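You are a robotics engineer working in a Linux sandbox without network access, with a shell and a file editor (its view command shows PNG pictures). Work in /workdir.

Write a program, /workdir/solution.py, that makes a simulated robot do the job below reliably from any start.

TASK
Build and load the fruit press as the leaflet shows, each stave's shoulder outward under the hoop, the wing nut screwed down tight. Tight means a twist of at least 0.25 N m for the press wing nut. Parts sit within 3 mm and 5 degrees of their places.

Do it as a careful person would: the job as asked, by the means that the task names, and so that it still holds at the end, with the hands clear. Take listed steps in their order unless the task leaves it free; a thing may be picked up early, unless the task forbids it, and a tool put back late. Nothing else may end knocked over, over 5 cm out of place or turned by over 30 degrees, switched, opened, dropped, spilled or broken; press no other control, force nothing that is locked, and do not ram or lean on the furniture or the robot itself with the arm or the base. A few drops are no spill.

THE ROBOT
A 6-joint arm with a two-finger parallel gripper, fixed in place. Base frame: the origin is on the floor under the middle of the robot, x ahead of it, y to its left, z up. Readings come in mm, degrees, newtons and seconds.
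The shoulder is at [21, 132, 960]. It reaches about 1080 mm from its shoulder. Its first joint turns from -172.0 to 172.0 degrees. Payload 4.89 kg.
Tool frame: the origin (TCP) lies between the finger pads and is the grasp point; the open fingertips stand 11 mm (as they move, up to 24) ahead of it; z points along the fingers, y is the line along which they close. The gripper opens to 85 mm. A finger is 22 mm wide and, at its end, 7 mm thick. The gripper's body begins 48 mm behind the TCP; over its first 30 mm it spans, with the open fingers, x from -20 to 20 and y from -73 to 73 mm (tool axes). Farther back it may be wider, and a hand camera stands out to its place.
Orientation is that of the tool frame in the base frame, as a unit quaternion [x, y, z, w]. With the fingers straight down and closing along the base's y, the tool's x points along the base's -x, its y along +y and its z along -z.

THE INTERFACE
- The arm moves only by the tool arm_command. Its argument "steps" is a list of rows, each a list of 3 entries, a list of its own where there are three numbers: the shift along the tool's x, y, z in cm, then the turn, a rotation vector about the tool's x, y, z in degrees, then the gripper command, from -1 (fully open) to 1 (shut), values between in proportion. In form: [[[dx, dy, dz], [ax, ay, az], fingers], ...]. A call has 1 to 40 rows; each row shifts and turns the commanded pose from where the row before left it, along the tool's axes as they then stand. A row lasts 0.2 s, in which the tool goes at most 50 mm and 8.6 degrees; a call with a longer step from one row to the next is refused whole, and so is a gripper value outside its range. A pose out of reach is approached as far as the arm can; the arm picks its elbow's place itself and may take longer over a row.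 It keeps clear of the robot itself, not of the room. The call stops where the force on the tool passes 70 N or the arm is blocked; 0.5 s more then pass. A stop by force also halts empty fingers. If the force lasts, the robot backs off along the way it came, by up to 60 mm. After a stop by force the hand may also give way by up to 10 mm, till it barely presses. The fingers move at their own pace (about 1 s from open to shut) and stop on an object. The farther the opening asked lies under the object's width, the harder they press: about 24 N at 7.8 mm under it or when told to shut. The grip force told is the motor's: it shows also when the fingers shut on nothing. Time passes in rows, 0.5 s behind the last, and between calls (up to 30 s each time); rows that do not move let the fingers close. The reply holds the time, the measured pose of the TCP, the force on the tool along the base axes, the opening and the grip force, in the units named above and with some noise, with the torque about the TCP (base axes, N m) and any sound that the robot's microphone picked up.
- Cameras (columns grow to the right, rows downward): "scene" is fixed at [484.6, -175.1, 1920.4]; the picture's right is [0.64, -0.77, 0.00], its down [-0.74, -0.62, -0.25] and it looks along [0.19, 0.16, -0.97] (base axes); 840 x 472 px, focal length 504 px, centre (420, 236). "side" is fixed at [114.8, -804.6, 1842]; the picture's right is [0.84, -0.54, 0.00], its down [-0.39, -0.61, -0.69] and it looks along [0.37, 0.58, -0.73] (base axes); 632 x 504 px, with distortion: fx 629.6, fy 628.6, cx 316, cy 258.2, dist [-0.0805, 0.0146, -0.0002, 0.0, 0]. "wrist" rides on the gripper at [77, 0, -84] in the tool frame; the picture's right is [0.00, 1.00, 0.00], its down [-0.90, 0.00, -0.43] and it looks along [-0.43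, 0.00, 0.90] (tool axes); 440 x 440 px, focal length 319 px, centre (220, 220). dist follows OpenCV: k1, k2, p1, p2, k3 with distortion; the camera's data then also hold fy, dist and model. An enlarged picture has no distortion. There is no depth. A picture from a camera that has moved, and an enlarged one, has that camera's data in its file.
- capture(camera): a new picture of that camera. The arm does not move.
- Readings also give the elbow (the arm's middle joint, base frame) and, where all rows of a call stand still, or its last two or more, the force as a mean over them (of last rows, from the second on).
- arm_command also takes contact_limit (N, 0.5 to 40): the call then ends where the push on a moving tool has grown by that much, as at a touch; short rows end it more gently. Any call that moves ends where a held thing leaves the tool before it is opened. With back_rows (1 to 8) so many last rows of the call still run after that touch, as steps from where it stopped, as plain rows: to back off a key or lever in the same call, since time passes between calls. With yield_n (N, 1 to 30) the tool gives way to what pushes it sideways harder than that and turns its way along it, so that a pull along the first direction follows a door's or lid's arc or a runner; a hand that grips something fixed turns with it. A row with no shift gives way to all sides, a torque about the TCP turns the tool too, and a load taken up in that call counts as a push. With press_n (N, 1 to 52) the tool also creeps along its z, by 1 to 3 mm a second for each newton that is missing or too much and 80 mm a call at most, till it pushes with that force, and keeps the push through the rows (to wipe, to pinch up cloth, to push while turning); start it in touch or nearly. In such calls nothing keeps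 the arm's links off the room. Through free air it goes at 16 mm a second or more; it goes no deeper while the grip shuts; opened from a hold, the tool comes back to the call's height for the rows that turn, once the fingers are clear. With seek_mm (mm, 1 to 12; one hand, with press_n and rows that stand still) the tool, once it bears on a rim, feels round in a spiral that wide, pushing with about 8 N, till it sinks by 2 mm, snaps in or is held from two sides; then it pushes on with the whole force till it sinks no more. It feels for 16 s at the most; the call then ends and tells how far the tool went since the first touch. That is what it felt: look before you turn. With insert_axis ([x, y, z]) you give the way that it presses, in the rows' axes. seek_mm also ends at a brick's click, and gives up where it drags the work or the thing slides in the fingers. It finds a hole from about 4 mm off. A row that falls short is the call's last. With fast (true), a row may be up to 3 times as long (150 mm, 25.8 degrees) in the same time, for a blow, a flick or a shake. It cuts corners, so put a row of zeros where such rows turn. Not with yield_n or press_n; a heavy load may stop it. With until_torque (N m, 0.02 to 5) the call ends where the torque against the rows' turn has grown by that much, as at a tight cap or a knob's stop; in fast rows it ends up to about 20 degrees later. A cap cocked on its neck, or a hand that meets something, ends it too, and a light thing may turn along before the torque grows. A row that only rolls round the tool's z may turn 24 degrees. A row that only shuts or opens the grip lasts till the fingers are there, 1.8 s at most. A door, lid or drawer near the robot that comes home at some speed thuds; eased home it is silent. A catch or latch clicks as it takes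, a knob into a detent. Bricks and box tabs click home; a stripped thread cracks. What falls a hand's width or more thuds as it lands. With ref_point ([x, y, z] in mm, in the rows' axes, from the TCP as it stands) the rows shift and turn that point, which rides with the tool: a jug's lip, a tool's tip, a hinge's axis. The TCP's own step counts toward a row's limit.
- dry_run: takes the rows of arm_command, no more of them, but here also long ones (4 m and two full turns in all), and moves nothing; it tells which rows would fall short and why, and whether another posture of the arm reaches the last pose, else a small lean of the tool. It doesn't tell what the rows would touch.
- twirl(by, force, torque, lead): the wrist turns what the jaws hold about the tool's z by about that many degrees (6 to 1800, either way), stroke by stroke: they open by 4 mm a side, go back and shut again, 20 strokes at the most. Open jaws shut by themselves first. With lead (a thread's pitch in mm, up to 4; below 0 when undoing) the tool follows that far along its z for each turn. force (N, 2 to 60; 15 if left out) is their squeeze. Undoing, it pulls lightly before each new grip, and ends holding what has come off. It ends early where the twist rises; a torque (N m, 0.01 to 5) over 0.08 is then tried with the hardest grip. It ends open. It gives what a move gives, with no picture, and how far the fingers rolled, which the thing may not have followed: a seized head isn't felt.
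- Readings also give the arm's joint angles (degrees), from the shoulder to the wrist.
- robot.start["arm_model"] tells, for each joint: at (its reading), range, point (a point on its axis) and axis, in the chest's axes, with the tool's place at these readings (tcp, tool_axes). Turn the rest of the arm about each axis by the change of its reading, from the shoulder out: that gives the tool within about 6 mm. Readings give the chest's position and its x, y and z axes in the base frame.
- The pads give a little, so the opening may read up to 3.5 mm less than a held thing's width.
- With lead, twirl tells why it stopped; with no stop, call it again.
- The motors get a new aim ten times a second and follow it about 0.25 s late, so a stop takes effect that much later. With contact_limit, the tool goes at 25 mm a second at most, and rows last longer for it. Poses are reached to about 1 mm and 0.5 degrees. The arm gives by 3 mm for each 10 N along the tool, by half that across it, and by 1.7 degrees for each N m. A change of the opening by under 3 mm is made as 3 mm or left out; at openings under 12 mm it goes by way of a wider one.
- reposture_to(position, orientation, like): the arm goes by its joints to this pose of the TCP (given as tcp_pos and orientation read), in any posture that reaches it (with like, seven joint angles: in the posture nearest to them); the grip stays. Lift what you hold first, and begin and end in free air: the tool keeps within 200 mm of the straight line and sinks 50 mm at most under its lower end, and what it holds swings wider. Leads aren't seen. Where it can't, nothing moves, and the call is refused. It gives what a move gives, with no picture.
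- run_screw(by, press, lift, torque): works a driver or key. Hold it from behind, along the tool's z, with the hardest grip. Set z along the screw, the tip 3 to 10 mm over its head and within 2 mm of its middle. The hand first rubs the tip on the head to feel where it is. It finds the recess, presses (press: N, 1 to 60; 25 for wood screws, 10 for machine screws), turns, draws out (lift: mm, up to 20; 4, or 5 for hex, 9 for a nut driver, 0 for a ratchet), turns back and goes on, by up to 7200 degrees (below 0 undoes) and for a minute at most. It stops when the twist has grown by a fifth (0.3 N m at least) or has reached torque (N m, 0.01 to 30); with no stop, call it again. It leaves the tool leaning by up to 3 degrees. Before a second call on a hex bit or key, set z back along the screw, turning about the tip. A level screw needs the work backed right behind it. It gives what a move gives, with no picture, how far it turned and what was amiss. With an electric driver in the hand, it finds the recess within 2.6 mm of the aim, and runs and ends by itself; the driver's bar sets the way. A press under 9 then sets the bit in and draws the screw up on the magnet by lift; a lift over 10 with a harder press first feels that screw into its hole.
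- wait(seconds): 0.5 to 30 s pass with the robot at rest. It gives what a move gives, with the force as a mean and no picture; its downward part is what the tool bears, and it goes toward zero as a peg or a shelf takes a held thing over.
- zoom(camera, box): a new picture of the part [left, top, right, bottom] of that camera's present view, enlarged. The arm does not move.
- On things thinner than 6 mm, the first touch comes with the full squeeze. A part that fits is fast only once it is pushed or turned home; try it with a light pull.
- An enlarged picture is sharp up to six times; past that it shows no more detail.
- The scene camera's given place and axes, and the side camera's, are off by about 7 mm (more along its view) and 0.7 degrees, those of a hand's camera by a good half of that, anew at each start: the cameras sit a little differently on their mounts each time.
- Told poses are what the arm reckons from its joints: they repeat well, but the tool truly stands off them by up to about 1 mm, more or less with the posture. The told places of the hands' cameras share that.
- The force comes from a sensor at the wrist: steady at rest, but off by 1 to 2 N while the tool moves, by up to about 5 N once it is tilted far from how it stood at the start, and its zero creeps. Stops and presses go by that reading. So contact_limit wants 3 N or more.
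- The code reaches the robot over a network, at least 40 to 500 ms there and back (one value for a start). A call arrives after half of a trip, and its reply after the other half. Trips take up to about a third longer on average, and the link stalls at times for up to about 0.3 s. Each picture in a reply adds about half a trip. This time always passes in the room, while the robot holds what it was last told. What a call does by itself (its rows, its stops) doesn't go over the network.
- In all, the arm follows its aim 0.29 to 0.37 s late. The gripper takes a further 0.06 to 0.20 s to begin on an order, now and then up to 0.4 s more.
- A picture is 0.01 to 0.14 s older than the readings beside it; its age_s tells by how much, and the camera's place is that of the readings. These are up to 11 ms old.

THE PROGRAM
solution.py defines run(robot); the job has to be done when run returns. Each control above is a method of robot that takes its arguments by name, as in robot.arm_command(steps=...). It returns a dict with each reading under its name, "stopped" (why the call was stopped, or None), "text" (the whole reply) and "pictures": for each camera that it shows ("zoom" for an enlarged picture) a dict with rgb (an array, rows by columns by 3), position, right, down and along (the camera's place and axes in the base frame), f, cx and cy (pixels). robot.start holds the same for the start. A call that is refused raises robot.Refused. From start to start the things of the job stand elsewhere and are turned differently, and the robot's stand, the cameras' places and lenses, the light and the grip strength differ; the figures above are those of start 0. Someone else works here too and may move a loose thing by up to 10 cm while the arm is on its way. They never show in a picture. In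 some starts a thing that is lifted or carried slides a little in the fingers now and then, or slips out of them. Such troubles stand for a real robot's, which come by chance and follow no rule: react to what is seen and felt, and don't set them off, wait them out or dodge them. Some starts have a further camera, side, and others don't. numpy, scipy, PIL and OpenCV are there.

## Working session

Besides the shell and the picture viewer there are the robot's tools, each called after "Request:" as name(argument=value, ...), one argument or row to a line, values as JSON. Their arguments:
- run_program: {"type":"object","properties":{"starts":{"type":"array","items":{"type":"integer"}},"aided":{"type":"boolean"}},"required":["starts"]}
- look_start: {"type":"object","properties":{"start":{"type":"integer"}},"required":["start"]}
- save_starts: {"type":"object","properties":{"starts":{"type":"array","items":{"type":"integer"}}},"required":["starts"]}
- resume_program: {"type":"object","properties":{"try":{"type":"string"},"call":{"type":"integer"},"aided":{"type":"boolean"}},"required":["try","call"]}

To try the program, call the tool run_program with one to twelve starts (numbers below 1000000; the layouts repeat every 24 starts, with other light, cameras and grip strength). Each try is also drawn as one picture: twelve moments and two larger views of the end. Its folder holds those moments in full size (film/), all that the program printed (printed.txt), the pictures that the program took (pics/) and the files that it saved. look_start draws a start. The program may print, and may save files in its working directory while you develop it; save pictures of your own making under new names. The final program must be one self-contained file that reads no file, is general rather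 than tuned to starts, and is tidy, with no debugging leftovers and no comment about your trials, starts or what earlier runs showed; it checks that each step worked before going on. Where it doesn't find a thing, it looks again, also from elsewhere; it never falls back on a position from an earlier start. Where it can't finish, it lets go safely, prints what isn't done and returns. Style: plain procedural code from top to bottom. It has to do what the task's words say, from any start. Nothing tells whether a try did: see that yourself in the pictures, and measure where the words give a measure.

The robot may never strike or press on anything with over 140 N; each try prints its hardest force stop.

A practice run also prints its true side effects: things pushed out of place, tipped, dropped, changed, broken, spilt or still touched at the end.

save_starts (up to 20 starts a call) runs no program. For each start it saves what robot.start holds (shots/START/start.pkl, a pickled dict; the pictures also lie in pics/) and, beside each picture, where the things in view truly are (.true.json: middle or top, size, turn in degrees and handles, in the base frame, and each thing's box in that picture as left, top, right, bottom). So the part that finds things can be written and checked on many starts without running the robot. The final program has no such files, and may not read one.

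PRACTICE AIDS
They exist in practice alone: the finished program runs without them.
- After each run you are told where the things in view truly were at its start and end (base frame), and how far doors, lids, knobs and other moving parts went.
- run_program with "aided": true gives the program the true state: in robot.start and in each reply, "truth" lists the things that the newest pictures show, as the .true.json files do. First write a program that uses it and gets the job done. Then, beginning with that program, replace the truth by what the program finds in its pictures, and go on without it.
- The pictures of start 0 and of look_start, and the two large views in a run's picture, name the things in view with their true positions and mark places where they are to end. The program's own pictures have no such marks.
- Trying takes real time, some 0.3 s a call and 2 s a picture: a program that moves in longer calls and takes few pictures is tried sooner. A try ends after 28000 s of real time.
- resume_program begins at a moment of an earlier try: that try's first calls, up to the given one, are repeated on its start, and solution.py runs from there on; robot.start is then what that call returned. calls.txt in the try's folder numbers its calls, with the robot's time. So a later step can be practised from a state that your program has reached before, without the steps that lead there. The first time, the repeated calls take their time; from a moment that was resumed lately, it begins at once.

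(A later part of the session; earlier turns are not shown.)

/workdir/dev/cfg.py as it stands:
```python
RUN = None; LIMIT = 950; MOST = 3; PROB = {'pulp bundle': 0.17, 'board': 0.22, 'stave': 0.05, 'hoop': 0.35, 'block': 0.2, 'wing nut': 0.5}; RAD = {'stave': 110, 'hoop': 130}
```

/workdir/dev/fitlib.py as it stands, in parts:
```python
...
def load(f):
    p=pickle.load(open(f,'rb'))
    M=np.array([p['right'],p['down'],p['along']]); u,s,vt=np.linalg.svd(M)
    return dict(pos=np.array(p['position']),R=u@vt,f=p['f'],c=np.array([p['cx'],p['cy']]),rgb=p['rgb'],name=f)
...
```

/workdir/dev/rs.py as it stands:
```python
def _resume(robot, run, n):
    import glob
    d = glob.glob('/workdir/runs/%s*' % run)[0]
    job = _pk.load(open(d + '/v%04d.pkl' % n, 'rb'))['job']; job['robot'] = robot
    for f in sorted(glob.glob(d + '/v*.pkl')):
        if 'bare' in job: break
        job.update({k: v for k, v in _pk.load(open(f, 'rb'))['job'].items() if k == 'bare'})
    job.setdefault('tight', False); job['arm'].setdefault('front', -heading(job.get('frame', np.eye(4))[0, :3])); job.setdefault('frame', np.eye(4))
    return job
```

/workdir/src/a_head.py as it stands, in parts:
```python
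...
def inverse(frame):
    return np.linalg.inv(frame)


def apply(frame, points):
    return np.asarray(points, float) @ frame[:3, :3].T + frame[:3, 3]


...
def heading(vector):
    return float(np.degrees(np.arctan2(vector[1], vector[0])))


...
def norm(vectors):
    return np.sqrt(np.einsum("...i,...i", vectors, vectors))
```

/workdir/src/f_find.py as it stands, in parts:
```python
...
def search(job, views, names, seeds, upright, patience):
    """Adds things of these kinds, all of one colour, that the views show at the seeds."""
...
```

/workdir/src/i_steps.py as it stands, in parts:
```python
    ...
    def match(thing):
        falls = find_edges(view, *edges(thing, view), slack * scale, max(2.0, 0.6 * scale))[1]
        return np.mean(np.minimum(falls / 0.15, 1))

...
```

```bash
cd /workdir; cat src/f_find.py; cat dev/t25.py | head -60; cat dev/tail.py
```

```text
# ---------------------------------------------------------------- finding things

def evidence(views, images, low, high, cell):
    """For each cell of a box, the mean of the images over the views that show it."""
    count = np.ceil((np.array(high) - low) / cell).astype(int) + 1
    total = np.zeros((count[2], count[0], count[1], 2), np.float32)
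    for view, image in zip(views, images):
        lens = np.array([[view["f"], 0, view["centre"][0]], [0, view["f"], view["centre"][1]], [0, 0, 1]])
        lens = lens @ inverse(view["camera"])[:3]
        for height, layer in zip(low[2] + cell * np.arange(count[2]), total):
            shown = view["clear"] * (view["height"] < height + 4)
            warp = lens @ [[0, cell, low[0]], [cell, 0, low[1]], [0, 0, height], [0, 0, 1]]
            layer += cv2.warpPerspective(cv2.merge([image * shown, shown]), warp, layer.shape[1::-1],
                                         flags=cv2.WARP_INVERSE_MAP + cv2.INTER_LINEAR)
    return (total[..., 0] / np.maximum(total[..., 1], 1.7)).transpose(1, 2, 0)


def height_map(thing, view):
    """For each pixel, the height at which it meets a thing; zero where it doesn't."""
    heights, points = np.zeros_like(view["clear"]), points_of(thing)
    pixels = np.round(project(view, points)).astype(int)[:, ::-1]
    inside = np.all((pixels >= 0) & (pixels < heights.shape), axis=1)
    np.maximum.at(heights, tuple(pixels[inside].T), np.float32(points[inside, 2]))
    size = 2 * int(SHAPES[thing["kind"]]["spacing"] * scale_at(view, middle_of(thing))) + 3
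    return cv2.morphologyEx(heights, cv2.MORPH_CLOSE, np.ones((size, size))) * hull_mask(view, pieces_of(thing))


def cover(things, views, *ignored):
    """Marks in each view how high the known things stand that it shows, and which colours they account for."""
    for view in views:
        view["height"], front = np.zeros_like(view["clear"]), np.full(view["clear"].shape, -1, np.int8)
        shown = [thing for thing in things if not any(thing is other for other in ignored)
                 and in_sight(view, points_of(thing)[::20]).any()]
        for number, thing in enumerate(shown):
            heights = height_map(thing, view)
            front[heights > view["height"]] = number
            if thing["kind"] != "leaflet":
                view["height"] = np.maximum(view["height"], heights)
        colours = [SHAPES[thing["kind"]]["colour"] for thing in shown]
        view["known"] = {name: cv2.dilate(np.uint8([name in ACCOUNTS_FOR.get(colour, [colour]) for colour in colours]
                                                   + [False])[front], np.ones((5, 5))) for name in COLOURS}


def judge(thing, views):
    """How much of a thing's outline and surface the pictures bear out, and how much of it they show."""
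    kind = SHAPES[thing["kind"]]
    hits, fills, sights = [], [], 0.0
    for view in views:
        points, normals, image = silhouette_edges(thing, view)
        scale, shown = scale_at(view, middle_of(thing)), in_sight(view, points)
        found, falls = find_edges(view, points, normals, image, 2.5 * max(1.0, scale), max(2.0, scale))
        misses = norm(found - project(view, points)) / max(1.1, 0.9 * scale)
        hits.append((np.minimum(falls / 0.2, 1) / (1 + misses ** 4))[shown])
        points = apply(thing["pose"], kind["inner"])
        suits = (view["colours"][kind["colour"]] + kindred(kind["colour"], view)) / 2
        fills.append(sample(suits, project(view, points))[in_sight(view, points)])
        sights += shown.mean() if len(shown) else 0.0
    match, fill = (sum(map(np.sum, part)) / (sum(map(len, part)) + 1) for part in (hits, fills))
    thing.update(score=match * min(1.0, fill / 0.7), fill=fill, sights=sights)
    return thing["score"]


def over_press(job, places):
    return norm(places[..., :2] - job["press"][:2, 3]) < 80


def in_press(job, thing):
    return over_press(job, middle_of(thing))


def on_spindle(job, thing):
    return stands(thing) and norm(middle_of(thing)[:2] - job["press"][:2, 3]) < 4


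def rest_height(job, name, feet):
    """The height that a thing would rest on with its foot near each place: the table's, or its own in the press."""
    levels = np.array([job["table"]] + [job["press"][2, 3] + places[0][0][2]
                                        for kind, _, places in STEPS.values() if kind == name])
    return levels[abs(feet[..., 2:] - levels).argmin(-1) * over_press(job, feet)]


def guess_pose(job, name, volume, low, seed, attitudes):
    """A random search round a seed for the pose that best fills the volume: at rest in an attitude, or any."""
    kind, chance = SHAPES[name], job["chance"]
    inner, shell = len(kind["inner"]), len(kind["shell"])
    probes = (np.vstack([kind["inner"], kind["shell"]]) - kind["middle"]).astype(np.float32)
    weights = np.repeat([1 / inner, -0.7 / shell], [inner, shell])
    count, axes = (1500 * len(attitudes), UP) if attitudes else (8000, np.ones(3))
    if attitudes:
        angles = np.c_[chance.uniform(0, 360, count), chance.choice(attitudes, count)]
        turns = Rotation.from_euler("ZYX", angles, degrees=True)
    else:
        turns = Rotation.random(count, chance)
    places = seed - turns.apply(chance.choice(kind["inner"], count) - kind["middle"])
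    lever = 12 if name == "stave" and attitudes == UPRIGHT else kind["radius"]
    for jitter in (6.0, 4.0, 3.0, 2.0, 1.0, 0.0):
        matrices = turns.as_matrix().astype(np.float32)
        feet = places + np.outer((matrices[:, 2] @ (kind["corners"] - kind["middle"]).T).min(1), UP)
        level = rest_height(job, name, feet) if attitudes else np.maximum(feet[:, 2], job["table"] - 3)
        places[:, 2] += level - feet[:, 2]
        cells = np.round(((matrices @ probes.T).transpose(0, 2, 1) + (places - low)[:, None]) / CELL).astype(int)
        merits = volume[tuple(cells.clip(0, np.array(volume.shape) - 1).transpose(2, 0, 1))] @ weights
        order = np.argsort(-merits)
        result = pose_from(turns[order[0]], places[order[0]])
        keep = np.repeat(order[:count // 60], 20)
        places = places[keep] + chance.normal(0, jitter, (len(keep), 3))
        turns = Rotation.from_rotvec(chance.normal(0, jitter / lever, (len(keep), 3)) * axes) * turns[keep]
    return result @ pose(-kind["middle"])


def best_fit(name, guesses, views, spread, reaches):
    """Fits each guess of a thing's pose to the pictures and gives the best outcome."""
    tries = [{"kind": name, "pose": guess} for guess in guesses]
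    for thing in tries:
        fit(thing, views, spread, reaches)
        judge(thing, views)
    return max(tries, key=score_of)


def let_down(job, name, frame):
    """A thing's pose, raised or lowered till it rests."""
    foot = frame[2, 3] if frame[2, 2] > 0.99 else apply(frame, SHAPES[name]["corners"])[:, 2].min()
    return shifted(frame, (rest_height(job, name, np.r_[apply(frame, SHAPES[name]["middle"])[:2], foot]) - foot) * UP)


def laid_flat(job, name, frame):
    """The nearest pose in which a thing rests with one of its axes upright."""
    kind, axis = SHAPES[name], np.abs(frame[2, :3]).argmax()
    level = pose_from(Rotation.align_vectors([UP], [frame[:3, axis] * np.sign(frame[2, axis])])[0]) @ frame
    return let_down(job, name, shifted(level, apply(frame, kind["middle"]) - apply(level, kind["middle"])))


def lies_flat(job, thing, slack):
    """Whether a thing rests flat, to within some mm and degrees."""
    flat = laid_flat(job, thing["kind"], thing["pose"])
    height = middle_of(thing)[2] - apply(flat, SHAPES[thing["kind"]]["middle"])[2]
    return abs(height) < slack and norm(turn_between(flat, thing["pose"])) < 2 * slack


def name_top(thing, before):
    """Of a thing's poses that look the same, takes the upright one, or else the nearest to a pose from before."""
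    thing["pose"] = max((thing["pose"] @ twin for twin in SHAPES[thing["kind"]]["twins"]),
                        key=lambda frame: 4 * frame[2, 2] + np.sum(frame[:3, :3] * before[:3, :3]))


def settle(job, name, guess, views, resting):
    """The best fit of a rough pose, or of one that it could be mistaken for; if resting, a flat one only."""
    kind, thing = SHAPES[name], {"kind": name, "pose": guess, "score": 0.0}
    reaches = (12, 8, 5, 3, 2) if name == "rack" else (7, 5, 3, 2, 1.5)

    def variants(frame, step):
        yaws = {"stave": range(0, 360, step), "hoop": range(-20, 21, 10), "wing nut": range(-40, 41, 20)}.get(name, [0])
        rolls = (0, 180) if name == "stave" and frame[2, 2] < 0.9 else (0,)
        return [frame @ pose(kind["middle"], yaw, 0, roll) @ pose(-kind["middle"]) for yaw in yaws for roll in rolls]

    if not resting:
        thing = best_fit(name, variants(guess, 90), views, TUMBLED, (10, 7) + reaches)
    if lies_flat(job, thing, 12):
        flat = laid_flat(job, name, thing["pose"])
        guesses = variants(flat, 45) if flat[2, 2] > 0.9 else [laid_flat(job, name, one) for one in variants(flat, 90)]
        flat = best_fit(name, guesses, views, STANDING, reaches)
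        if name in HALF_MOONS and flat["pose"][2, 2] > 0.9 and flat["score"] < 0.75 < flat["fill"] + 0.15:
            guesses = [flat["pose"] @ pose(yaw=yaw) for yaw in range(0, 360, 45)]
            flat = best_fit(name, guesses, views, STANDING, (10,) + reaches)
        thing = flat if flat["score"] > thing["score"] - (0.14 if in_press(job, flat) else 0.07) else thing
    name_top(thing, guess)
    return thing


def showing(views, place, most=4):
    """The views that show a place best."""
    def merit(view):
        pixel = project(view, place)
        return sample(view["clear"], pixel[None])[0] * scale_at(view, place) * (1 - norm(pixel - 220) / 500)
    return sorted((view for view in views if merit(view) > 0), key=merit, reverse=True)[:most]


def short_of(job, names):
    """Those of the kinds of which not all are known."""
    return [name for name in names if sum(thing["kind"] == name for thing in job["things"]) < SHAPES[name]["count"]]


def unknown_volume(views, colour, low, high):
    """Where the views show a colour; what known things account for counts less."""
    return evidence(views, [view["colours"][colour] * (1 - np.float32(0.6) * view["known"][colour])
                            for view in views], low, high, CELL)


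def seeds_of(job, views, name, low, high):
    """The places in a box that most look like a piece of an unknown thing of a kind, best first."""
    volume = unknown_volume(views, SHAPES[name]["colour"], low, high)
    merit = ndimage.uniform_filter(volume, 3)
    if name != "rack":
        merit -= 0.7 * np.maximum(ndimage.uniform_filter(volume, (25, 25, 1)) - 0.4, 0)
    best = merit.max(2)
    cells = np.argwhere((best == ndimage.maximum_filter(best, 7)) & (best > 0.55))
    cells = cells[np.argsort(-best[tuple(cells.T)])]
    seeds = low + CELL * np.c_[cells, merit.argmax(2)[tuple(cells.T)]]
    return seeds[on_table(job, seeds) & (norm(seeds[:, :2] - job["arm"]["axis"][:2]) < FARTHEST)]


def search(job, views, names, seeds, upright, patience):
    """Adds things of these kinds, all of one colour, that the views show at the seeds."""
    colour, tried = SHAPES[names[0]]["colour"], []
    for seed in seeds:
        if len(tried) == patience or not (short_of(job, names) or upright and not tried and names[0] in CROWD):
            return
        near = showing(views, seed, 5)
        fresh = [sample(view["colours"][colour] * (1 - view["known"][colour]), project(view, seed[None]))[0]
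                 for view in near if in_sight(view, seed[None])]
        if (sum(fresh) < max(0.8, 0.4 * len(fresh)) or any(norm(seed - place) < 30 for place in tried)
                or over_press(job, seed) and not short_of(job, names)):
            continue
        span = 2 * SHAPES[names[0]]["radius"] + 10
        low = np.r_[seed[:2] - span, job["table"] + 2]
        volume = unknown_volume(near, colour, low, np.r_[seed[:2] + span, seed[2] + 100])
        tries = [(name, attitudes) for name in (names if upright else short_of(job, names))
                 for attitudes in ([UPRIGHT] if upright else [[one] for one in LYING.get(name, UPRIGHT)] + [None])]
        thing = max((settle(job, name, guess_pose(job, name, volume, low, seed, attitudes), near, upright)
                     for name, attitudes in tries), key=score_of)
        least = 0.5 if short_of(job, [thing["kind"]]) and (upright or in_press(job, thing)) else 0.6
        if thing["score"] > least and thing["sights"] > 1.1 and could_lie_so(job, thing):
            job["things"].append(thing)
            cover(job["things"], views)
        else:
            tried.append(seed)


def search_basket(job, views):
    """Tries by their edges the ways that a block could lie in the basket, where all the wood looks alike."""
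    guesses = [job["press"] @ pose(yaw=yaw) @ pose((out, along, level), 90) for level in (76, 98, 120)
               for yaw in range(0, 360, 20) for out, along in ((21, -8), (21, 8), (30, 0))]
    tries = [best_fit("block", [guess], views, TUMBLED, (8, 5, 3)) for guess in guesses
             if could_lie_so(job, {"kind": "block", "pose": guess})]
    for thing in sorted(tries, key=score_of, reverse=True)[:4]:
        thing = settle(job, "block", thing["pose"], views, False)
        if thing["score"] > 0.6 and thing["sights"] > 2 and could_lie_so(job, thing):
            job["things"].append(thing)
            return


def search_spindle(job, views):
    """Tries whether the wing nut sits on the spindle, where it is seen against the red of the base."""
    guesses = [job["press"] @ pose((SPINDLE_TOP - depth) * UP, yaw) for depth in (5, 13) for yaw in range(0, 180, 15)]
    thing = best_fit("wing nut", guesses, views, (1, 1, 6, 1, 1, 10), (10, 7, 5, 3, 2))
    if thing["score"] > 0.6 and thing["sights"] > 2:
        job["things"].append(thing)


def could_lie_so(job, thing):
    """Whether a thing has its room to itself and something to rest on."""
    kind, points, back = SHAPES[thing["kind"]], points_of(thing), inverse(thing["pose"])
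    for other in job["things"]:
        inner = apply(inverse(back @ other["pose"]), kind["inner"])
        fixed = "place" in other or other["kind"] == "spindle" and thing["kind"] != "wing nut"
        if (np.mean(outside(SHAPES[other["kind"]]["planes"], inner) < 0) > 0.3
                or fixed and outside(kind["planes"], apply(back, points_of(other))).min() < -6):
            return False
    others = apply(back, around(obstacles(job), middle_of(thing), kind["radius"] + 10))
    return points[:, 2].min() < job["table"] + 10 or len(others) > 0 and outside(kind["planes"], others).min() < 8


def on_table(job, points, margin=15.0):
    return (points[..., :2] @ job["edges"][:, :2].T + job["edges"][:, 2]).max(-1) < -margin


def patches(views, images, low, high, cell=5.0):
    """The patches at the height of low in which the images are bright, as lists of places, largest first."""
    bright = evidence(views, images, low, (*high[:2], low[2]), cell)[..., 0] > 0.5
    labels, count = ndimage.label(ndimage.binary_opening(bright, iterations=2))
    return sorted((np.argwhere(labels == k + 1) * cell + low[:2] for k in range(count)), key=len, reverse=True)


def map_table(job, views, low, high):
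    """Finds the table's edges, and the leaflet by the long edge that it stands on."""
    bare = [np.float32((norm(view["tints"][..., :2]) < 0.035) & (view["tints"][..., 2] > -0.2)) for view in views]
    job["bare"] = np.vstack([patch for patch in patches(views, bare, low, high) if len(patch) > 100])
    job["edges"] = ConvexHull(job["bare"]).equations
    cover(job["things"], views)
    paper = patches(views, [view["colours"]["white"] for view in views], low, high)
    paper = [patch[on_table(job, patch, 0)] for patch in paper]
    paper = np.vstack([np.zeros((0, 2))] + [patch for patch in paper if len(patch) > 200])
    if len(paper):
        corners = cv2.approxPolyDP(cv2.convexHull(paper.astype(np.float32)), 12, True)[:, 0]
        sides = corners - np.roll(corners, -1, axis=0)
        front = np.argmax(sides[:, 1])
        place = (*(corners[front] - sides[front] / 2), job["table"])
        leaflet = {"pose": pose(place, heading(sides[front]) - 90)}
        along = [pose((0, offset, 0)) for offset in range(-160, 161, 40)]
        for steps in (along, [pose((x, 0, 0), yaw) for x in (-40, -20, 0) for yaw in (-9, 0, 9)], along):
            guesses = [leaflet["pose"] @ step for step in steps]
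            leaflet = best_fit("leaflet", guesses, views, (20, 30, 1, 0.5, 0.5, 10), (25, 15, 10, 6, 4))
        job["things"].append(leaflet)


def find_things(job, views, low, high, patience):
    """Looks in a box for what is not known yet: first for things that stand, then for any that have tumbled."""
    cover(job["things"], views)
    for upright in (True, False):
        for names in (["rack"], ["pulp bundle", "board"], ["stave"], ["block"], ["wing nut"], ["hoop"]):
            if short_of(job, names) and (upright or names[0] != "rack") or upright and names[0] in CROWD:
                search(job, views, names, seeds_of(job, views, names[0], low, high), upright, patience)


def refresh(job, thing, views):
    """Fits a known thing anew, and forgets it where the views don't bear it out."""
    name, flat = thing["kind"], lies_flat(job, thing, 1.5)
    guess = laid_flat(job, name, thing["pose"]) if flat else thing["pose"]
    spread = STANDING if flat else STACKED if guess[2, 2] > 0.998 else TUMBLED
    found = best_fit(name, [guess], views, spread, (4, 2, 1.5, 1))
    if found["sights"] < 1.2:
        return
    if found["score"] < 0.85 or spread == TUMBLED or flat and not (thing.get("sure") and guess[2, 2] > 0.9):
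        found = max(found, settle(job, name, guess, views, flat), key=score_of)
    if found["score"] < 0.8:
        free = best_fit(name, [found["pose"]], views, TUMBLED, (7, 5, 3, 2, 1.5))
        found = free if free["score"] > found["score"] + (0.15 if in_press(job, thing) else 0.1) else found
    thing.update(found, sure=found["score"] > 0.75)
    if found["score"] < (0.4 if name == "hoop" or in_press(job, thing) else 0.5):
        forget(job, thing)


def look_again(job, views, low, high, patience):
    """Brings what is known of the loose things in a box up to date."""
    for thing in [thing for thing in job["things"] if is_loose(thing)]:
        place = middle_of(thing)
        if np.all((place > low)[:2] & (place < high)[:2]) and (near := showing(views, place)):
            cover(job["things"], near, thing)
            refresh(job, thing, near)
    find_things(job, views, low, high, patience)


def is_loose(thing):
    return thing["kind"] not in FIXTURES and "place" not in thing


def is_known(job, thing):
    return any(thing is other for other in job["things"])


def forget(job, thing):
    job["things"] = [other for other in job["things"] if other is not thing]
from load import *
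exec(source()); G=globals(); exec(open('rs.py').read().replace('_pk','pickle'))
def V(run,ns):
    d=glob.glob('/workdir/runs/%s*'%run)[0]; o=[]
    for n in ns:
        v=pickle.load(open(d+'/v%04d.pkl'%n,'rb')); prepare_view(v['job'],v); o.append(v)
    return o
def E(T): return '%s%s' % (T[:3, 3].round(1), Rotation.from_matrix(T[:3, :3]).as_euler('ZYX', degrees=True).round(1))
if __name__=='__main__':
  job=_resume(None,'048_start72',398); b=[t for t in job['things'] if 'left' in t][0]; print(E(b['pose']))
  job2=_resume(None,'048_start72',402); print(E([t for t in job2['things'] if 'left' in t][0]['pose']))
  ims=[]
  for ns in ((398,400),(402,404,406,408)):
    vs=V('048_start72',ns); cover(job["things"],vs,b)
    for v in vs:
        t=dict(b); judge(t,[v]); print(v['n'],{k:round(float(t[k]),2) for k in ('score','fill','sights')})
        c=project(v,middle_of(b)).astype(int); crop=lambda im,k:im[max(0,(c[1]-70)*k):(c[1]+70)*k,max(0,(c[0]-70)*k):(c[0]+70)*k]
        ims+= [crop(overlay(v,[b],G,2),2),cv2.resize(crop(labels(v),1),None,fx=2,fy=2,interpolation=0)]
        print('   tint',np.median(sample(v['tints'],project(v,apply(b['pose'],SHAPES['block']['inner']))),axis=0)*[1,1,4])
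    f=best_fit('block',[b['pose']],vs,STACKED,(4,2,1.5,1)); print(E(f['pose']),f['score'],f['fill'])
  show(ims,6)


# ======================= development wrapper =======================
import pickle as _pk, time as _time, copy as _copy
np.set_printoptions(suppress=True, precision=1, linewidth=200); import warnings; warnings.simplefilter("ignore", UserWarning)
_P = {'depth': 0}
class _Proxy:
    def __init__(s, robot): s._r = robot; s.start = robot.start; s.Refused = robot.Refused; s.n = 0; s.t = 0; s.truth = robot.start.get('truth'); s.log = open('calls.log', 'w')
    def __getattr__(s, name):
        def call(**kw):
            r = getattr(s._r, name)(**kw); s.n += 1; s.t = r.get('time_s') or s.t
            if 'truth' in r: s.truth = r['truth']
            known = ('text','truth','pictures','stopped','chest axes','chest position','elbow','joint angles','orientation','time_s','tcp_pos','ft_force','wrist_torque','grip_width','finger_force',"joints allow a turn about the tool's z of",'taken')
            a = {k: (len(v) if k == 'steps' else v) for k, v in kw.items()}
            st = (r.get('stopped') or '').replace('the force on the tool changed by as much as was asked', 'TOUCH').replace("; the commanded pose now lies on the row's line, as far along as the tool got", '')
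            ex = {k: v for k, v in r.items() if k not in known and k != 'mean force' and 'times; it has' not in k and not k.startswith('stopped in')} or ''
            s.log.write('#%d %s %s t%s p%s F%s T%s w%s/%s %s %s\n' % (s.n, name[:4], a, r.get('time_s'), r.get('tcp_pos'), r.get('ft_force'), r.get('wrist_torque'), r.get('grip_width'), r.get('finger_force'), st, ex)); s.log.flush()
            if ex or (st and 'TOUCH' not in st and 'torque grew' not in st): _log('!!', st, ex, r.get('tcp_pos'), 'w', r.get('grip_width'))
            return r
        return call
def _log(*a):
    if 'p' in _P: _P['f'].write('#%d t%d ' % (_P['p'].n, _P['p'].t) + ' '.join(str(x) for x in a) + '\n'); _P['f'].flush()
def _e(T): return '%s%s' % (T[:3, 3], Rotation.from_matrix(T[:3, :3]).as_euler('ZYX', degrees=True))
def _t(t): return t and '%s %s s%.2f f%.2f v%.1f' % (t['kind'], _e(t['pose']), t.get('score', -1), t.get('fill', -1), t.get('sights', -1))
def _state(job): return _copy.deepcopy({k: v for k, v in job.items() if k != 'robot'})
def _wrap(name, after):
    f = globals().get(name)
    if not f: return
    def g(job, *a, **k):
        before = _copy.deepcopy(job['held']) if isinstance(job, dict) and 'held' in job else None
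        n = len(job.get('things', [])); t0 = _time.process_time()
        r = f(job, *a, **k); _P['dt'] = _time.process_time() - t0; after(job, r, before, *a); return r
    globals()[name] = g
def _view(job, v, b, *a):
    p = _P['p']; v['n'] = p.n
    _pk.dump({**{k: v[k] for k in ('told','camera','f','rgb','tool','width','centre','n')}, 'truth': p.truth, 'job': {k: x for k, x in _state(job).items() if k != 'bare' or 'bare' not in _P}}, open('v%04d.pkl' % p.n, 'wb'))
    if 'bare' in job: _P['bare'] = 1
_wrap('take_view', _view)
_wrap('calibrate', lambda job, r, b, base: _log('calibrate', r, _t(base), job['mount'], 'frame', round(heading(job['frame'][:3, 0]), 1)))
_wrap('survey', lambda job, r, b, *a: _log('survey %.0fs' % _P['dt'], 'short', short_of(job, SHAPES), ' '.join('%s%d' % (t['kind'][:2], 100 * t.get('score', 0)) for t in job['things'] if 'place' not in t)))
_wrap('inspect_press', lambda job, r, b: _log('inspect_press %.0fs' % _P['dt'], [v['n'] for v in r], [_t(dict(t, pose=inverse(job['press']) @ t['pose'])) for t in job['things'] if is_loose(t) and in_press(job, t)], 'short', short_of(job, SHAPES)))
_wrap('inspect', lambda job, r, b, place, *a: _log('inspect %.0fs' % _P['dt'], place[:2].round(), [v['n'] for v in r], ' '.join('%s%d' % (t['kind'][:2], 100 * t.get('score', 0)) for t in sorted(job['things'], key=lambda t: norm(middle_of(t) - place)) if is_loose(t) and norm(middle_of(t) - place) < 170), 'short', short_of(job, SHAPES)))
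def _plan(p): return 'grip %s w%.0f o%.0f c%.1f -> %s' % (_e(p['grip']), p['width'], p['opening'], p['total'], p['goal'].get('place', (0, _e(p['goal']['pose'])))[1])
_wrap('take', lambda job, r, b, t, p: _log('TAKE', r, _t(t), _plan(p), 'w', job['width']))
def _held(job, r, b, *a):
    d = b['grip'] @ inverse(job['held']['grip']); k = SHAPES[b['kind']]
    tr = [dict(t, centre=apply(job['frame'], t['centre'])) for t in _P['p'].truth or []]
    tr = [t for t in tr if norm(t['centre'] - apply(held_pose(job), k['middle'])) < 20]
    big = norm(d[:3, 3]) > 2 or norm(turn_between(np.eye(4), d)) > 2 
    _log('  held', b['kind'][:2], _e(d), 'w', job['width'], 'err', *(tr and (apply(inverse(held_pose(job)), tr[0]['centre']) - k['middle'], tr[0]['tilt'], round(np.degrees(np.arccos(min(1, held_pose(job)[2, 2]))))) or ()), 'SLID' if big else '')
_wrap('measure_held', _held)
_wrap('borne_out', lambda job, r, b, t, *a: _log('  borne', r, _t(_P['fits'][-1])[:2], '%.2f f%.2f v%.2f' % tuple(_P['fits'][-1][k] for k in ('score', 'fill', 'sights')), 'held' if job['held'] else 'grip' if job['opening'] == 0 else 'pre'))
_so = slide_out
def slide_out(job):
    a = job['aim']; _so(job)
    if a is not job['aim']: _log('  SLIDE_OUT', (job['aim'] - a)[:3, 3])
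_wrap('lower', lambda job, r, b, goal, *a: _log('  lower', r, job['held'] and (inverse(goal) @ held_pose(job))[:3, 3]))
_wrap('carry', lambda job, r, b, *a: _log('  carry', r, '%.1fs' % _P['dt'], job['tool'][:3, 3].round()))
_wrap('make_way', lambda job, r, b, *a: _log('make_way %.0fs' % _P['dt'], _t(r[0]), bool(r[1])))
_wrap('work_on', lambda job, r, b, step, t: step not in steps_to_do(job) and (_log('STEP', step, True), _pk.dump(_state(job), open('state_%04d.pkl' % _P['p'].n, 'wb'))))
_bf = best_fit
def best_fit(*a):
    r = _bf(*a); _P['fits'] = (_P.get('fits', []) + [r])[-2:]; return r
def _chk(job, r, b, t, v, fresh):
    f = max([x for x in _P['fits'] if x['kind'] == t['kind']], key=score_of); _P['fits'] = []
    if fresh or f['sights'] >= 1: _log('  CHECK' if fresh or 'place' not in t else '  old', 'place' in t, _t(dict(f, pose=inverse(t['goal']) @ f['pose'])), '' if fresh else 'OLD')
_pv = press_views
def press_views(*a):
    _P['fits'] = []; return _pv(*a)
_wrap('in_place', _chk)
_wrap('tighten', lambda job, r, b: _log('  tighten', r, job['tool'][2, 3].round(1), job['twist']))
_wrap('stroke', lambda job, r, b: _P['f'].write('[%.1f %.2f]' % (job['tool'][2, 3], job['twist'])))
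for _n in ('start_nut', 'screw_down', 'look_for_fallen', 'check_press', 'put_aside', 'drag', 'let_tip', 'push_in'):
    _wrap(_n, lambda job, r, b, *a, _n=_n: _log(' ', _n, r if not isinstance(r, dict) else _t(r), *[_t(x) for x in a if isinstance(x, dict) and 'kind' in x and 'pose' in x]))
_run = run
def run(robot):
    _P['f'] = open('log.txt', 'w'); _P['p'] = _Proxy(robot)
    try: (globals().get('_test') or _run)(_P['p'])
    finally: _log('END cpu %.0f' % _time.process_time())
```

```bash
cd /workdir; ls runs | tail -40; ls runs/062_start122 | head -20; ls runs/062_start122 | wc -l; cat lr lg
```

```text
053_start80
053_start81
053_start82
053_start83
053_start84
053_start85
053_start86
053_start87
054_start85
055_start82
056_start81
057_start81
058_start82
059_start85
060_start85
061_start100
061_start101
061_start102
061_start103
061_start104
061_start105
061_start106
061_start107
061_start96
061_start97
061_start98
061_start99
062_start108
062_start109
062_start110
062_start111
062_start120
062_start121
062_start122
062_start123
062_start124
062_start125
063_start109
064_start109
065_start109
calls.log
calls.txt
film
film.png
log.txt
pics
printed.txt
solution.py
state_0090.pkl
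state_0133.pkl
state_0312.pkl
state_0399.pkl
state_0488.pkl
state_0510.pkl
state_0575.pkl
state_0686.pkl
v0003.pkl
v0005.pkl
v0007.pkl
v0009.pkl
214
#!/bin/bash
# lr RUN FROM [N] [WIDTH]: compact log from a call on
/workdir/lg $1 '' 260 | sed -e 's/^\[.*\]#/#/' | awk -v a=$2 '{n=substr($1,2)+0} n>=a' | grep -vE 'borne True|old True|carry True|^\[|held.*err[^S]*$|lower True|CHECK True|check_press|look_for_f' | sed -e 's/ o[0-9]* c[0-9.]*//' -e 's/inspect_press [0-9]*s \[[0-9, ]*\]/IP/' -e 's/inspect [0-9]*s \(\[[^]]*\]\) \[[0-9, ]*\]/I \1/' -e 's/; the commanded.*measured one//' -e 's/ ba[0-9]* sp0//' | cut -c1-${4:-170} | head -${3:-30}
#!/bin/bash
# compact log view: lg RUN [grep pattern]
sed -e 's/  */ /g' -e 's/\[ /[/g' -e 's/ \]/]/g' -e 's/short \[\]//' -e 's/ f-*[01]\.[0-9]* v-*[0-9.]*//g' -e 's/array//g' -e 's/ t[0-9]* / /' /workdir/runs/$1*/log.txt | grep -E "${2:-.}" | cut -c1-${3:-190}
```

```bash
cd /workdir; ./lg 062_start122 'hoop|STEP|held ho|lower|carry' 170 | awk '{n=substr($1,2)+0} n>=300 && n<=410' | head -50; awk '{n=substr($1,2)+0} n>=312 && n<=399' runs/062_start122/calls.log | grep -E 'TOUCH|stopp' | cut -c1-200
```

```text
#302 lower True [-0.2 -0.5 -0.1]
#312 STEP the staves True
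#322 TAKE True hoop [928.3 -224.1 741.7][94.9 -0. -0.1] s0.61 grip [85. 0. 25.9][180. 0. 180.] w16 o38 c4.2 -> 0 w 16.0
#324 carry False 1.1s [768. 75. 931.]
#326 held ho [-0. -0. 0.][-0. 0. 0.] w 16.4 err 
#328 carry False 1.1s [767. 80. 951.]
#330 held ho [0. -0. 0.][0. 0. -0.] w 16.0 err 
#332 carry False 1.0s [769. 97. 974.]
#334 held ho [10.2 -0.1 -39.9][-0.1 -26.8 -1.] w 16.0 err SLID
#336 carry True 1.0s [712. 269. 780.]
#337 held ho [0. -0. 0.][-0. 0. 0.] w 16.0 err 
#339 lower True [-0.1 0.8 1.1]
#341 put_aside hoop [615.4 270.2 742.8][-0.6 0.1 0.] s0.50
#359 TAKE True hoop [614.8 269.6 741.7][-0.2 -0. -0.] s0.61 grip [85. 0. 26.][180. 0. 180.] w16 o38 c4.5 -> 0 w 16.0
#361 carry False 1.0s [759. -54. 935.]
#363 held ho [7.5 -0.1 -32.9][0.1 -21.1 0.] w 16.0 err SLID
#365 carry True 1.0s [709. 269. 782.]
#366 held ho [0. 0. -0.][-0. 0. 0.] w 16.0 err 
#368 lower True [0.1 -0.1 0.9]
#370 put_aside hoop [615.7 269.3 742.6][0.1 -0.6 -0.2] s0.50
#388 TAKE True hoop [615.3 269.5 741.7][0.3 0. -0.1] s0.56 grip [85. 0. 26.][180. 0. 180.] w16 o38 c4.5 -> 0 w 16.0
#390 carry True 0.8s [760. -86. 927.]
#391 held ho [5. 0. -21.5][-0. -11.4 0.] w 16.0 err SLID
#393 lower True [0.3 -0.6 -1.5]
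#399 CHECK True hoop [-0.6 -0.9 0.2][-0.3 -0.6 -2.7] s0.72 
#399 STEP the hoop True
#324 arm_ {'steps': 6, 'contact_limit': 6.0} t903.1 p[767.8, 75.5, 931.3] F[2.5, 0.4, -0.3] T[-0.05, -0.15, 0.25] w16.4/19.6 stopped in row 4: TOUCH 
#327 arm_ {'steps': 30, 'contact_limit': 7.0} t912.1 p[768.2, 81.3, 950.8] F[0.5, -0.2, -0.1] T[0.11, -0.08, -0.01] w16.0/19.3 stopped in row 4: TOUCH 
#331 arm_ {'steps': 30, 'contact_limit': 7.0} t924.2 p[777.0, 136.4, 967.4] F[-1.5, -1.5, -0.9] T[0.09, -0.19, -0.01] w16.0/19.7 stopped in row 8: TOUCH 
#339 arm_ {'steps': 15, 'contact_limit': 6.0} t966.9 p[711.0, 269.8, 767.6] F[0.6, 0.0, 0.2] T[0.0, 0.22, -0.17] w16.0/19.6 stopped in row 9: TOUCH 
#361 arm_ {'steps': 6, 'contact_limit': 6.0} t1046.6 p[759.4, -52.8, 934.8] F[-0.9, -1.0, -2.2] T[-0.06, -0.13, -0.03] w16.0/20.0 stopped in row 2: TOUCH 
#368 arm_ {'steps': 13, 'contact_limit': 6.0} t1082.4 p[708.4, 270.5, 771.3] F[-0.5, -0.2, -1.3] T[0.04, -0.14, -0.02] w16.0/19.6 stopped in row 8: TOUCH 
#393 arm_ {'steps': 24, 'contact_limit': 6.0} t1170.4 p[759.8, -88.4, 891.7] F[-0.6, 0.3, -0.8] T[-0.17, -0.15, -0.01] w16.0/20.1 stopped in row 20: TOUCH 
```

```bash
cd /workdir/dev; cat > t44.py <<'E'
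exec(open('t25.py').read().split("if __name__")[0])
# truth stave radial errors across a run
r=sys.argv[1]; d=glob.glob('/workdir/runs/%s*'%r)[0]; last=None
for f in sorted(glob.glob(d+'/v*.pkl')):
    v=pickle.load(open(f,'rb'))
    if v['n']<int(sys.argv[2]) or 'press' not in v['job']: continue
    job=v['job']; o={}
    for t in v['truth'] or []:
        if t['name']=='oak stave':
            c=apply(inverse(job['press'])@job['frame'],t['centre'])
            if norm(c[:2])<80: o[int(round((heading(c)-18)/36))%10]='%.0f/%s'%(norm(c[:2])-64,t['tilt'])
    s=' '.join('%d:%s'%(k,o[k]) for k in sorted(o))
    if s!=last and len(o)>8: print(v['n'],s); last=s
E
python t44.py 062_start122 280 | head -30
```

```text
289 0:-0/0 1:-0/0 3:0/0 4:0/0 5:0/0 6:0/0 7:0/0 8:0/0 9:-0/0
306 0:-0/0 1:-0/0 2:-0/0 3:0/0 4:0/0 5:0/0 6:0/0 7:0/0 8:0/0 9:-0/0
326 0:-0/0 1:-0/0 2:-0/0 3:0/0 4:1/1 5:4/6 6:-3/5 7:-3/4 8:0/0 9:-0/0
330 0:-0/0 1:-0/0 2:-0/0 3:0/0 4:1/1 5:1/0 6:-4/6 7:-4/5 8:-2/2 9:-0/0
334 0:-0/0 1:-0/0 2:-0/0 3:0/0 4:1/1 5:1/0 6:1/0 7:5/7 8:0/0 9:-0/0
337 0:-0/0 1:-0/0 2:-0/0 3:0/0 4:1/1 5:1/0 6:1/0 7:0/0 8:0/0 9:-0/0
363 0:-0/0 1:-0/0 2:-0/0 3:0/0 4:0/0 5:1/0 6:1/0 7:0/0 8:0/0 9:-0/0
391 0:-1/0 1:-3/3 2:-3/4 3:-2/3 4:-1/1 5:1/0 6:1/0 7:0/0 8:0/0 9:-0/0
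397 0:-0/0 1:-2/3 2:-3/4 3:-2/3 4:0/0 5:1/0 6:1/0 7:0/0 8:-0/0 9:-0/0
508 0:-0/0 1:-2/2 2:-3/4 3:-2/3 4:0/0 5:1/0 6:1/0 7:0/0 8:-0/0 9:-0/0
```

```bash
cd /workdir; cat > dev/t45.py <<'E'
import glob,re,sys
for d in sorted(glob.glob('/workdir/runs/0[3-6]*')):
    try: L=open(d+'/log.txt').read().split('\n'); C=open(d+'/calls.log').read().split('\n')
    except: continue
    o=[]
    for i,l in enumerate(L):
        m=re.match(r'#(\d+) t(\d+) TAKE True hoop.*grip (\[.*?\])(\[.*?\])',l)
        if m:
            n=int(m[1]); c=[x for x in C if x.startswith('#%d '%(n-1))]
            f=re.search(r' w[\d.]+/([\d.]+)',c[0])[1] if c else '?'
            s='F%s %s'%(f,re.sub(r'\s+',' ',m[4]).replace('-180.','').replace('180.','').replace(' ',''))
            for k in L[i+1:i+14]:
                if 'TAKE' in k or 'STEP' in k: break
                h=re.match(r'#\d+ t(\d+) +held ho \[.*?\]\[(.*?)\]',k)
                if h: s+=' %ds:%s'%(int(h[1])-int(m[2]),h[2].split()[1])
                if 'carry False' in k: s+=' X'
            o.append(s)
    if o: print(d[14:],' | '.join(o))
E
python dev/t45.py | cut -c1-170 | tail -75
```

```text
031_start12 F0.1 [-0.15.] 12s:0.
031_start13 F0.1 [0.0.] 12s:0.
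031_start15 F0.1 [-0.0.] 12s:0.
036_start38 F0.0 [0.] 10s:0.
037_start49 F0.0 [0.] 11s:0.
037_start50 F0.0 [0.] 9s:0.
037_start51 F0.0 [0.] 13s:0.
037_start52 F0.1 [0.] 11s:0.
037_start54 F0.1 [0.] 11s:0.
046_start55 F0.0 [0.] 10s:0.
046_start56 F0.0 [-0.0.] 10s:0.
046_start57 F0.0 [0.0.] 10s:0.
046_start58 F0.0 [0.] 11s:0.
046_start59 F0.0 [0.] 11s:0.
046_start60 F0.2 [-0.15.] 11s:0.
046_start61 F0.0 [-0.0.] 11s:0.
046_start63 F0.0 [0.] 11s:0.
048_start72 F22.8 [0.] 10s:0.
048_start73 F24.0 [0.] 11s:0.
048_start74 F20.7 [0.] X
048_start75 F42.8 [0.] 16s:0.
048_start76 F36.2 [0.] 11s:0.
048_start77 F26.8 [0.] 13s:0.
048_start78 F44.7 [0.] 11s:0.
048_start79 F39.5 [0.0.] 10s:0.
049_start74 F19.2 [30.-30.] 13s:0. | F20.8 [0.] 11s:0. 16s:0. 20s:0. 25s:0. | F21.1 [-0.0.] 8s:0.
052_start73 F0.0 [0.]
053_start81 F21.4 [0.0.] X 10s:0. X 15s:0. X | F18.9 [-105.-45.] 20s:0.
053_start82 F22.4 [0.] 11s:0.
053_start83 F41.5 [0.] 11s:0.
053_start84 F27.9 [-15.] 12s:0.
053_start86 F22.2 [0.] X 13s:0. X 20s:0. X 28s:0. X | F0.0 [0.] 16s:0. | F21.8 [0.] 19s:0.
053_start87 F39.4 [0.] 11s:0.
056_start81 F21.7 [-0.0.] X 20s:0. X 29s:0. X 37s:0. X 46s:0.
057_start81 F21.6 [0.0.] X 24s:57.6 45s:-0. | F22.1 [0.] X 40s:-32.1 | F19.0 [15.-30.] 28s:0.
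061_start101 F29.5 [0.] 27s:0.
061_start102 F33.5 [-0.0.] 25s:0.
061_start103 F39.8 [-0.0.] 24s:0.
061_start104 F22.8 [-0.0.] X 22s:28.8 42s:0. | F22.8 [0.] X 41s:-15.7 80s:0. | F22.5 [0.] 38s:-9.7
061_start105 F24.1 [-0.0.] X 26s:55.3 43s:2.1 | F23.6 [0.] 28s:0.
061_start106 F34.8 [-0.0.] 26s:0.
061_start107 F31.5 [-0.0.] 23s:0.
061_start96 F42.0 [0.0.] 22s:0.
061_start97 F41.8 [0.] 24s:0.
061_start99 F28.9 [0.] 31s:0.
062_start108 F24.8 [-0.-15.] 25s:0.
062_start110 F35.8 [0.] 20s:0.
062_start111 F29.7 [0.] X | F0.0 [0.] 32s:0. | F29.5 [-0.0.] X | F0.0 [0.] 21s:0. | F29.9 [0.] 25s:0. | F0.1 [15.]
062_start120 F31.7 [0.] 22s:0.
062_start121 F25.6 [0.] 23s:0.
062_start122 F19.9 [0.] X 23s:0. X 34s:0. X 48s:-26.8 78s:0. | F20.0 [0.] X 27s:-21.1 54s:0. | F20.2 [0.] 26s:-11.4
062_start123 F37.0 [0.] 31s:0.
062_start124 F44.1 [-0.0.] 26s:0.
062_start125 F21.6 [0.] 27s:0.
```

```bash
cd /workdir; for r in runs/061* runs/062* runs/048* runs/053*; do [ -f $r/log.txt ] && echo "${r:5} F$(grep -oE ' w(1[56]|2[12])\.[0-9]/[0-9.]+' $r/calls.log | cut -d/ -f2 | sort -n | tail -5 | head -1) $(grep -E 'SLID|left the tool|look_for_fallen|INJ' $r/log.txt | sed -E 's/.*held (..).*/\1/; s/.*left the tool.*/LEFT/; s/.*look_for_fallen.*/FALL/; s/.*INJ.*/inj/' | tr '\n' ' ' | cut -c1-120)"; done; awk '{n=substr($1,2)+0} n>=316 && n<=326' runs/062_start122/calls.log | cut -c1-150;  awk '{n=substr($1,2)+0} n>=386 && n<=394' runs/062_start122/calls.log | cut -c1-150
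```

```text
061_start100 F 
061_start101 F29.9 
061_start102 F34.0 
061_start103 F40.1 #58 t126   SLIDE_OUT [-11.3   4.1   1. ] 
061_start104 F23.2 th FALL st st st st ho ho ho #561 t1565   SLIDE_OUT [ -6.  -10.4   1. ] 
061_start105 F24.1 bo ho ho 
061_start106 F35.0 st st 
061_start107 F32.0 st 
061_start96 F42.1 st st st st st 
061_start97 F42.0 st st st 
061_start98 F 
061_start99 F29.1 st st st 
062_start108 F24.9 #58 t123   SLIDE_OUT [-11.3   4.1   1. ] th FALL th FALL 
062_start109 F inj FALL 
062_start110 F36.0 th FALL inj FALL inj FALL #199 t473   SLIDE_OUT [11.3  4.1  1. ] st st bl inj FALL 
062_start111 F30.1 inj FALL inj FALL #768 t1944   SLIDE_OUT [-11.3  -4.1   1. ] 
062_start120 F32.0 inj FALL inj FALL th FALL st st st st 
062_start121 F25.1 inj FALL th FALL bl th FALL inj FALL 
062_start122 F20.2 #58 t141   SLIDE_OUT [-11.3   4.1   1. ] ho ho ho inj FALL inj FALL 
062_start123 F37.1 inj FALL 
062_start124 F44.1 inj st th FALL 
062_start125 F22.1 inj FALL #105 t251   SLIDE_OUT [11.3  4.1  1. ] inj FALL inj FALL st st 
048_start72 F23.5 st st th FALL bl th FALL bl th FALL bl th FALL th FALL 
048_start73 F24.1 
048_start74 F20.7 #58 t112   SLIDE_OUT [-11.3   4.1   1. ] st st th FALL 
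048_start75 F43.1 
048_start76 F37.1 
048_start77 F27.0 pu st st st st st bl 
048_start78 F45.0 
048_start79 F40.0 #58 t114   SLIDE_OUT [-11.3   4.1   1. ] pu th FALL st st st 
053_start80 F inj pu 
053_start81 F21.9 inj FALL inj st st st st st st th FALL st th FALL 
053_start82 F22.2 inj FALL #120 t264   SLIDE_OUT [ 9.2 -7.7  1. ] st inj FALL st inj FALL bl 
053_start83 F42.2 inj FALL #95 t206   SLIDE_OUT [-6.  10.4  1. ] th FALL inj FALL st st th inj FALL 
053_start84 F28.2 #58 t124   SLIDE_OUT [-11.3   4.1   1. ] inj FALL inj st st st inj 
053_start85 F inj FALL #149 t349   SLIDE_OUT [-12.   0.   1.] 
053_start86 F22.2 inj FALL inj th FALL inj FALL 
053_start87 F40.4 inj FALL 
#316 capt {'camera': 'wrist'} tNone pNone FNone TNone wNone/None  
#317 arm_ {'steps': 15} t874.0 p[921.1, -138.2, 848.0] F[-1.4, -0.1, 0.9] T[0.01, -0.2, -0.01] w38.0/0.1  
#318 capt {'camera': 'wrist'} tNone pNone FNone TNone wNone/None  
#319 arm_ {'steps': 4} t876.5 p[920.3, -137.8, 802.6] F[-0.2, 0.4, 1.3] T[-0.06, -0.03, 0.0] w38.0/0.1  
#320 arm_ {'steps': 8, 'contact_limit': 5} t879.2 p[921.3, -138.6, 767.2] F[0.1, 1.0, 1.7] T[-0.15, 0.01, 0.01] w38.0/0.2  
#321 arm_ {'steps': 2} t881.1 p[921.3, -138.7, 767.4] F[-0.5, 1.0, 2.8] T[-0.08, 0.08, 0.02] w16.0/19.9  
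#322 capt {'camera': 'wrist'} tNone pNone FNone TNone wNone/None  
#323 arm_ {'steps': 27, 'contact_limit': 7.0} t900.6 p[782.5, 56.0, 935.3] F[-3.1, -1.1, 1.6] T[-0.13, 0.13, -0.11] w16.0/19.3  
#324 arm_ {'steps': 6, 'contact_limit': 6.0} t903.1 p[767.8, 75.5, 931.3] F[2.5, 0.4, -0.3] T[-0.05, -0.15, 0.25] w16.4/19.6 stopped in row 4: TOUCH 
#325 arm_ {'steps': 3} t904.8 p[767.8, 75.7, 944.4] F[2.3, -0.2, -2.4] T[0.21, -0.32, 0.3] w16.4/20.0  
#326 zoom {'camera': 'wrist', 'box': [9, 0, 429, 420]} tNone pNone FNone TNone wNone/None  
#386 arm_ {'steps': 8, 'contact_limit': 5} t1134.7 p[700.1, 270.9, 768.7] F[-0.7, -0.6, 1.1] T[0.07, -0.11, -0.01] w38.4/0.1  
#387 arm_ {'steps': 2} t1136.6 p[700.2, 270.9, 768.9] F[-0.8, -0.8, 1.8] T[0.05, 0.07, 0.0] w16.0/20.2  
#388 capt {'camera': 'wrist'} tNone pNone FNone TNone wNone/None  
#389 arm_ {'steps': 38, 'contact_limit': 7.0} t1159.9 p[760.4, -49.0, 936.2] F[-0.3, -0.8, -0.9] T[-0.11, -0.04, 0.0] w16.0/19.7  
#390 arm_ {'steps': 6, 'contact_limit': 6.0} t1162.8 p[760.4, -84.9, 927.2] F[-1.0, 0.2, 2.3] T[0.26, -0.1, 0.01] w16.0/20.3  
#391 zoom {'camera': 'wrist', 'box': [10, 0, 430, 420]} tNone pNone FNone TNone wNone/None  
#392 arm_ {'steps': 3, 'contact_limit': 6.0} t1165.4 p[760.5, -88.8, 921.0] F[-0.6, -0.8, -1.5] T[-0.15, -0.07, -0.03] w16.0/19.4  
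#393 arm_ {'steps': 24, 'contact_limit': 6.0} t1170.4 p[759.8, -88.4, 891.7] F[-0.6, 0.3, -0.8] T[-0.17, -0.15, -0.01] w16.0/20.1 stopped in row 20: T
#394 arm_ {'steps': 2} t1172.1 p[760.0, -88.4, 892.0] F[-0.9, 0.0, 0.6] T[-0.04, -0.13, -0.03] w22.4/0.1  
```

```bash
cd /workdir; python - <<'E'
import pickle,cv2,numpy as np
ims=[]
for r,n in (('062_start122',318),('062_start122',322),('062_start122',326),('062_start122',363),('062_start122',391),('062_start122',397)):
    v=pickle.load(open('runs/%s/v%04d.pkl'%(r,n),'rb')); ims.append(cv2.resize(v['rgb'],(440,440)))
    print(n,[(t['name'],t['tilt'],t['size']) for t in v['truth'] if 'hoop' in t['name']])
cv2.imwrite('m0.png',np.vstack([np.hstack(ims[:3]),np.hstack(ims[3:])])[...,::-1])
E
cat dev/x_drop2.py; cat dev/rs.py
```

```text
318 []
322 []
326 []
363 []
391 []
397 []
exec(open('/workdir/dev/rs.py').read()); exec(open('/workdir/dev/cfg.py').read())
_R = np.random.default_rng(_time.time_ns()); _D = {'n': 0}
_move0 = move
def move(job, path, step=45.0, **o):
    h = job['held']
    if _P['p'].n > globals().get('LIMIT', 330) and not h: raise StopIteration
    if h and step == 21 and not h.get('rolled') and 'place' in h['goal']:
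        h['rolled'] = 1
        if h['moves'] == 1 and _D['n'] < MOST and _R.random() < PROB.get(h['kind'], 0):
            full = path + [waiting_pose(job, h['goal']) @ h['grip']]
            stops = [blend(a, b, s) for a, b in zip(full, full[1:]) for s in np.arange(0, 1, 10 / max(10, norm((a - b)[:3, 3])))] + full[-1:]
            ks = [k for k, f in enumerate(stops) if norm((f @ inverse(h['grip']) - job['press'])[:2, 3]) < RAD.get(h['kind'], 95) and k > 2]
            if ks:
                _D['n'] += 1; k = int(_R.choice(ks))
                if not _move0(job, stops[:k:2] + [stops[k]], step): return False
                set_grip(job, min(85, job['width'] + 10)); set_grip(job, 0) if RAD.get('shut', 1) else None; job['aim'] = job['tool']
                _log('!! INJECT', h['kind'], (inverse(job['press']) @ held_pose(job))[:3, 3].round(), 'w', job['width'])
                return False
    return _move0(job, path, step, **o)
_sv = survey
def survey(job, *a):
    _D['sv'] = _D.get('sv', 0) + 1
    if _D['sv'] > 4: raise StopIteration
    return _sv(job, *a)
def _test(robot):
    try:
        if not RUN: return _run(robot)
        import glob
        pic = next(iter(robot.start['pictures'].values()))
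        def off(r):
            v = _pk.load(open(glob.glob('/workdir/runs/%s*' % r[0])[0] + '/v%04d.pkl' % r[1], 'rb'))
            return norm((inverse(v['job']['frame']) @ v['told'])[:3, 3] - pic['position'])
        r = min(RUN, key=off); print(r, off(r))
        job = _resume(robot, *r[:2])
        for s in list(STEPS)[r[2]:]: del STEPS[s]
        build(job); move(job, column(job, job["aim"], [80]))
        print('undone', steps_to_do(job), job['tight'])
    except StopIteration: print('LIMIT')
def _resume(robot, run, n):
    import glob
    d = glob.glob('/workdir/runs/%s*' % run)[0]
    job = _pk.load(open(d + '/v%04d.pkl' % n, 'rb'))['job']; job['robot'] = robot
    for f in sorted(glob.glob(d + '/v*.pkl')):
        if 'bare' in job: break
        job.update({k: v for k, v in _pk.load(open(f, 'rb'))['job'].items() if k == 'bare'})
    job.setdefault('tight', False); job['arm'].setdefault('front', -heading(job.get('frame', np.eye(4))[0, :3])); job.setdefault('frame', np.eye(4))
    return job
```

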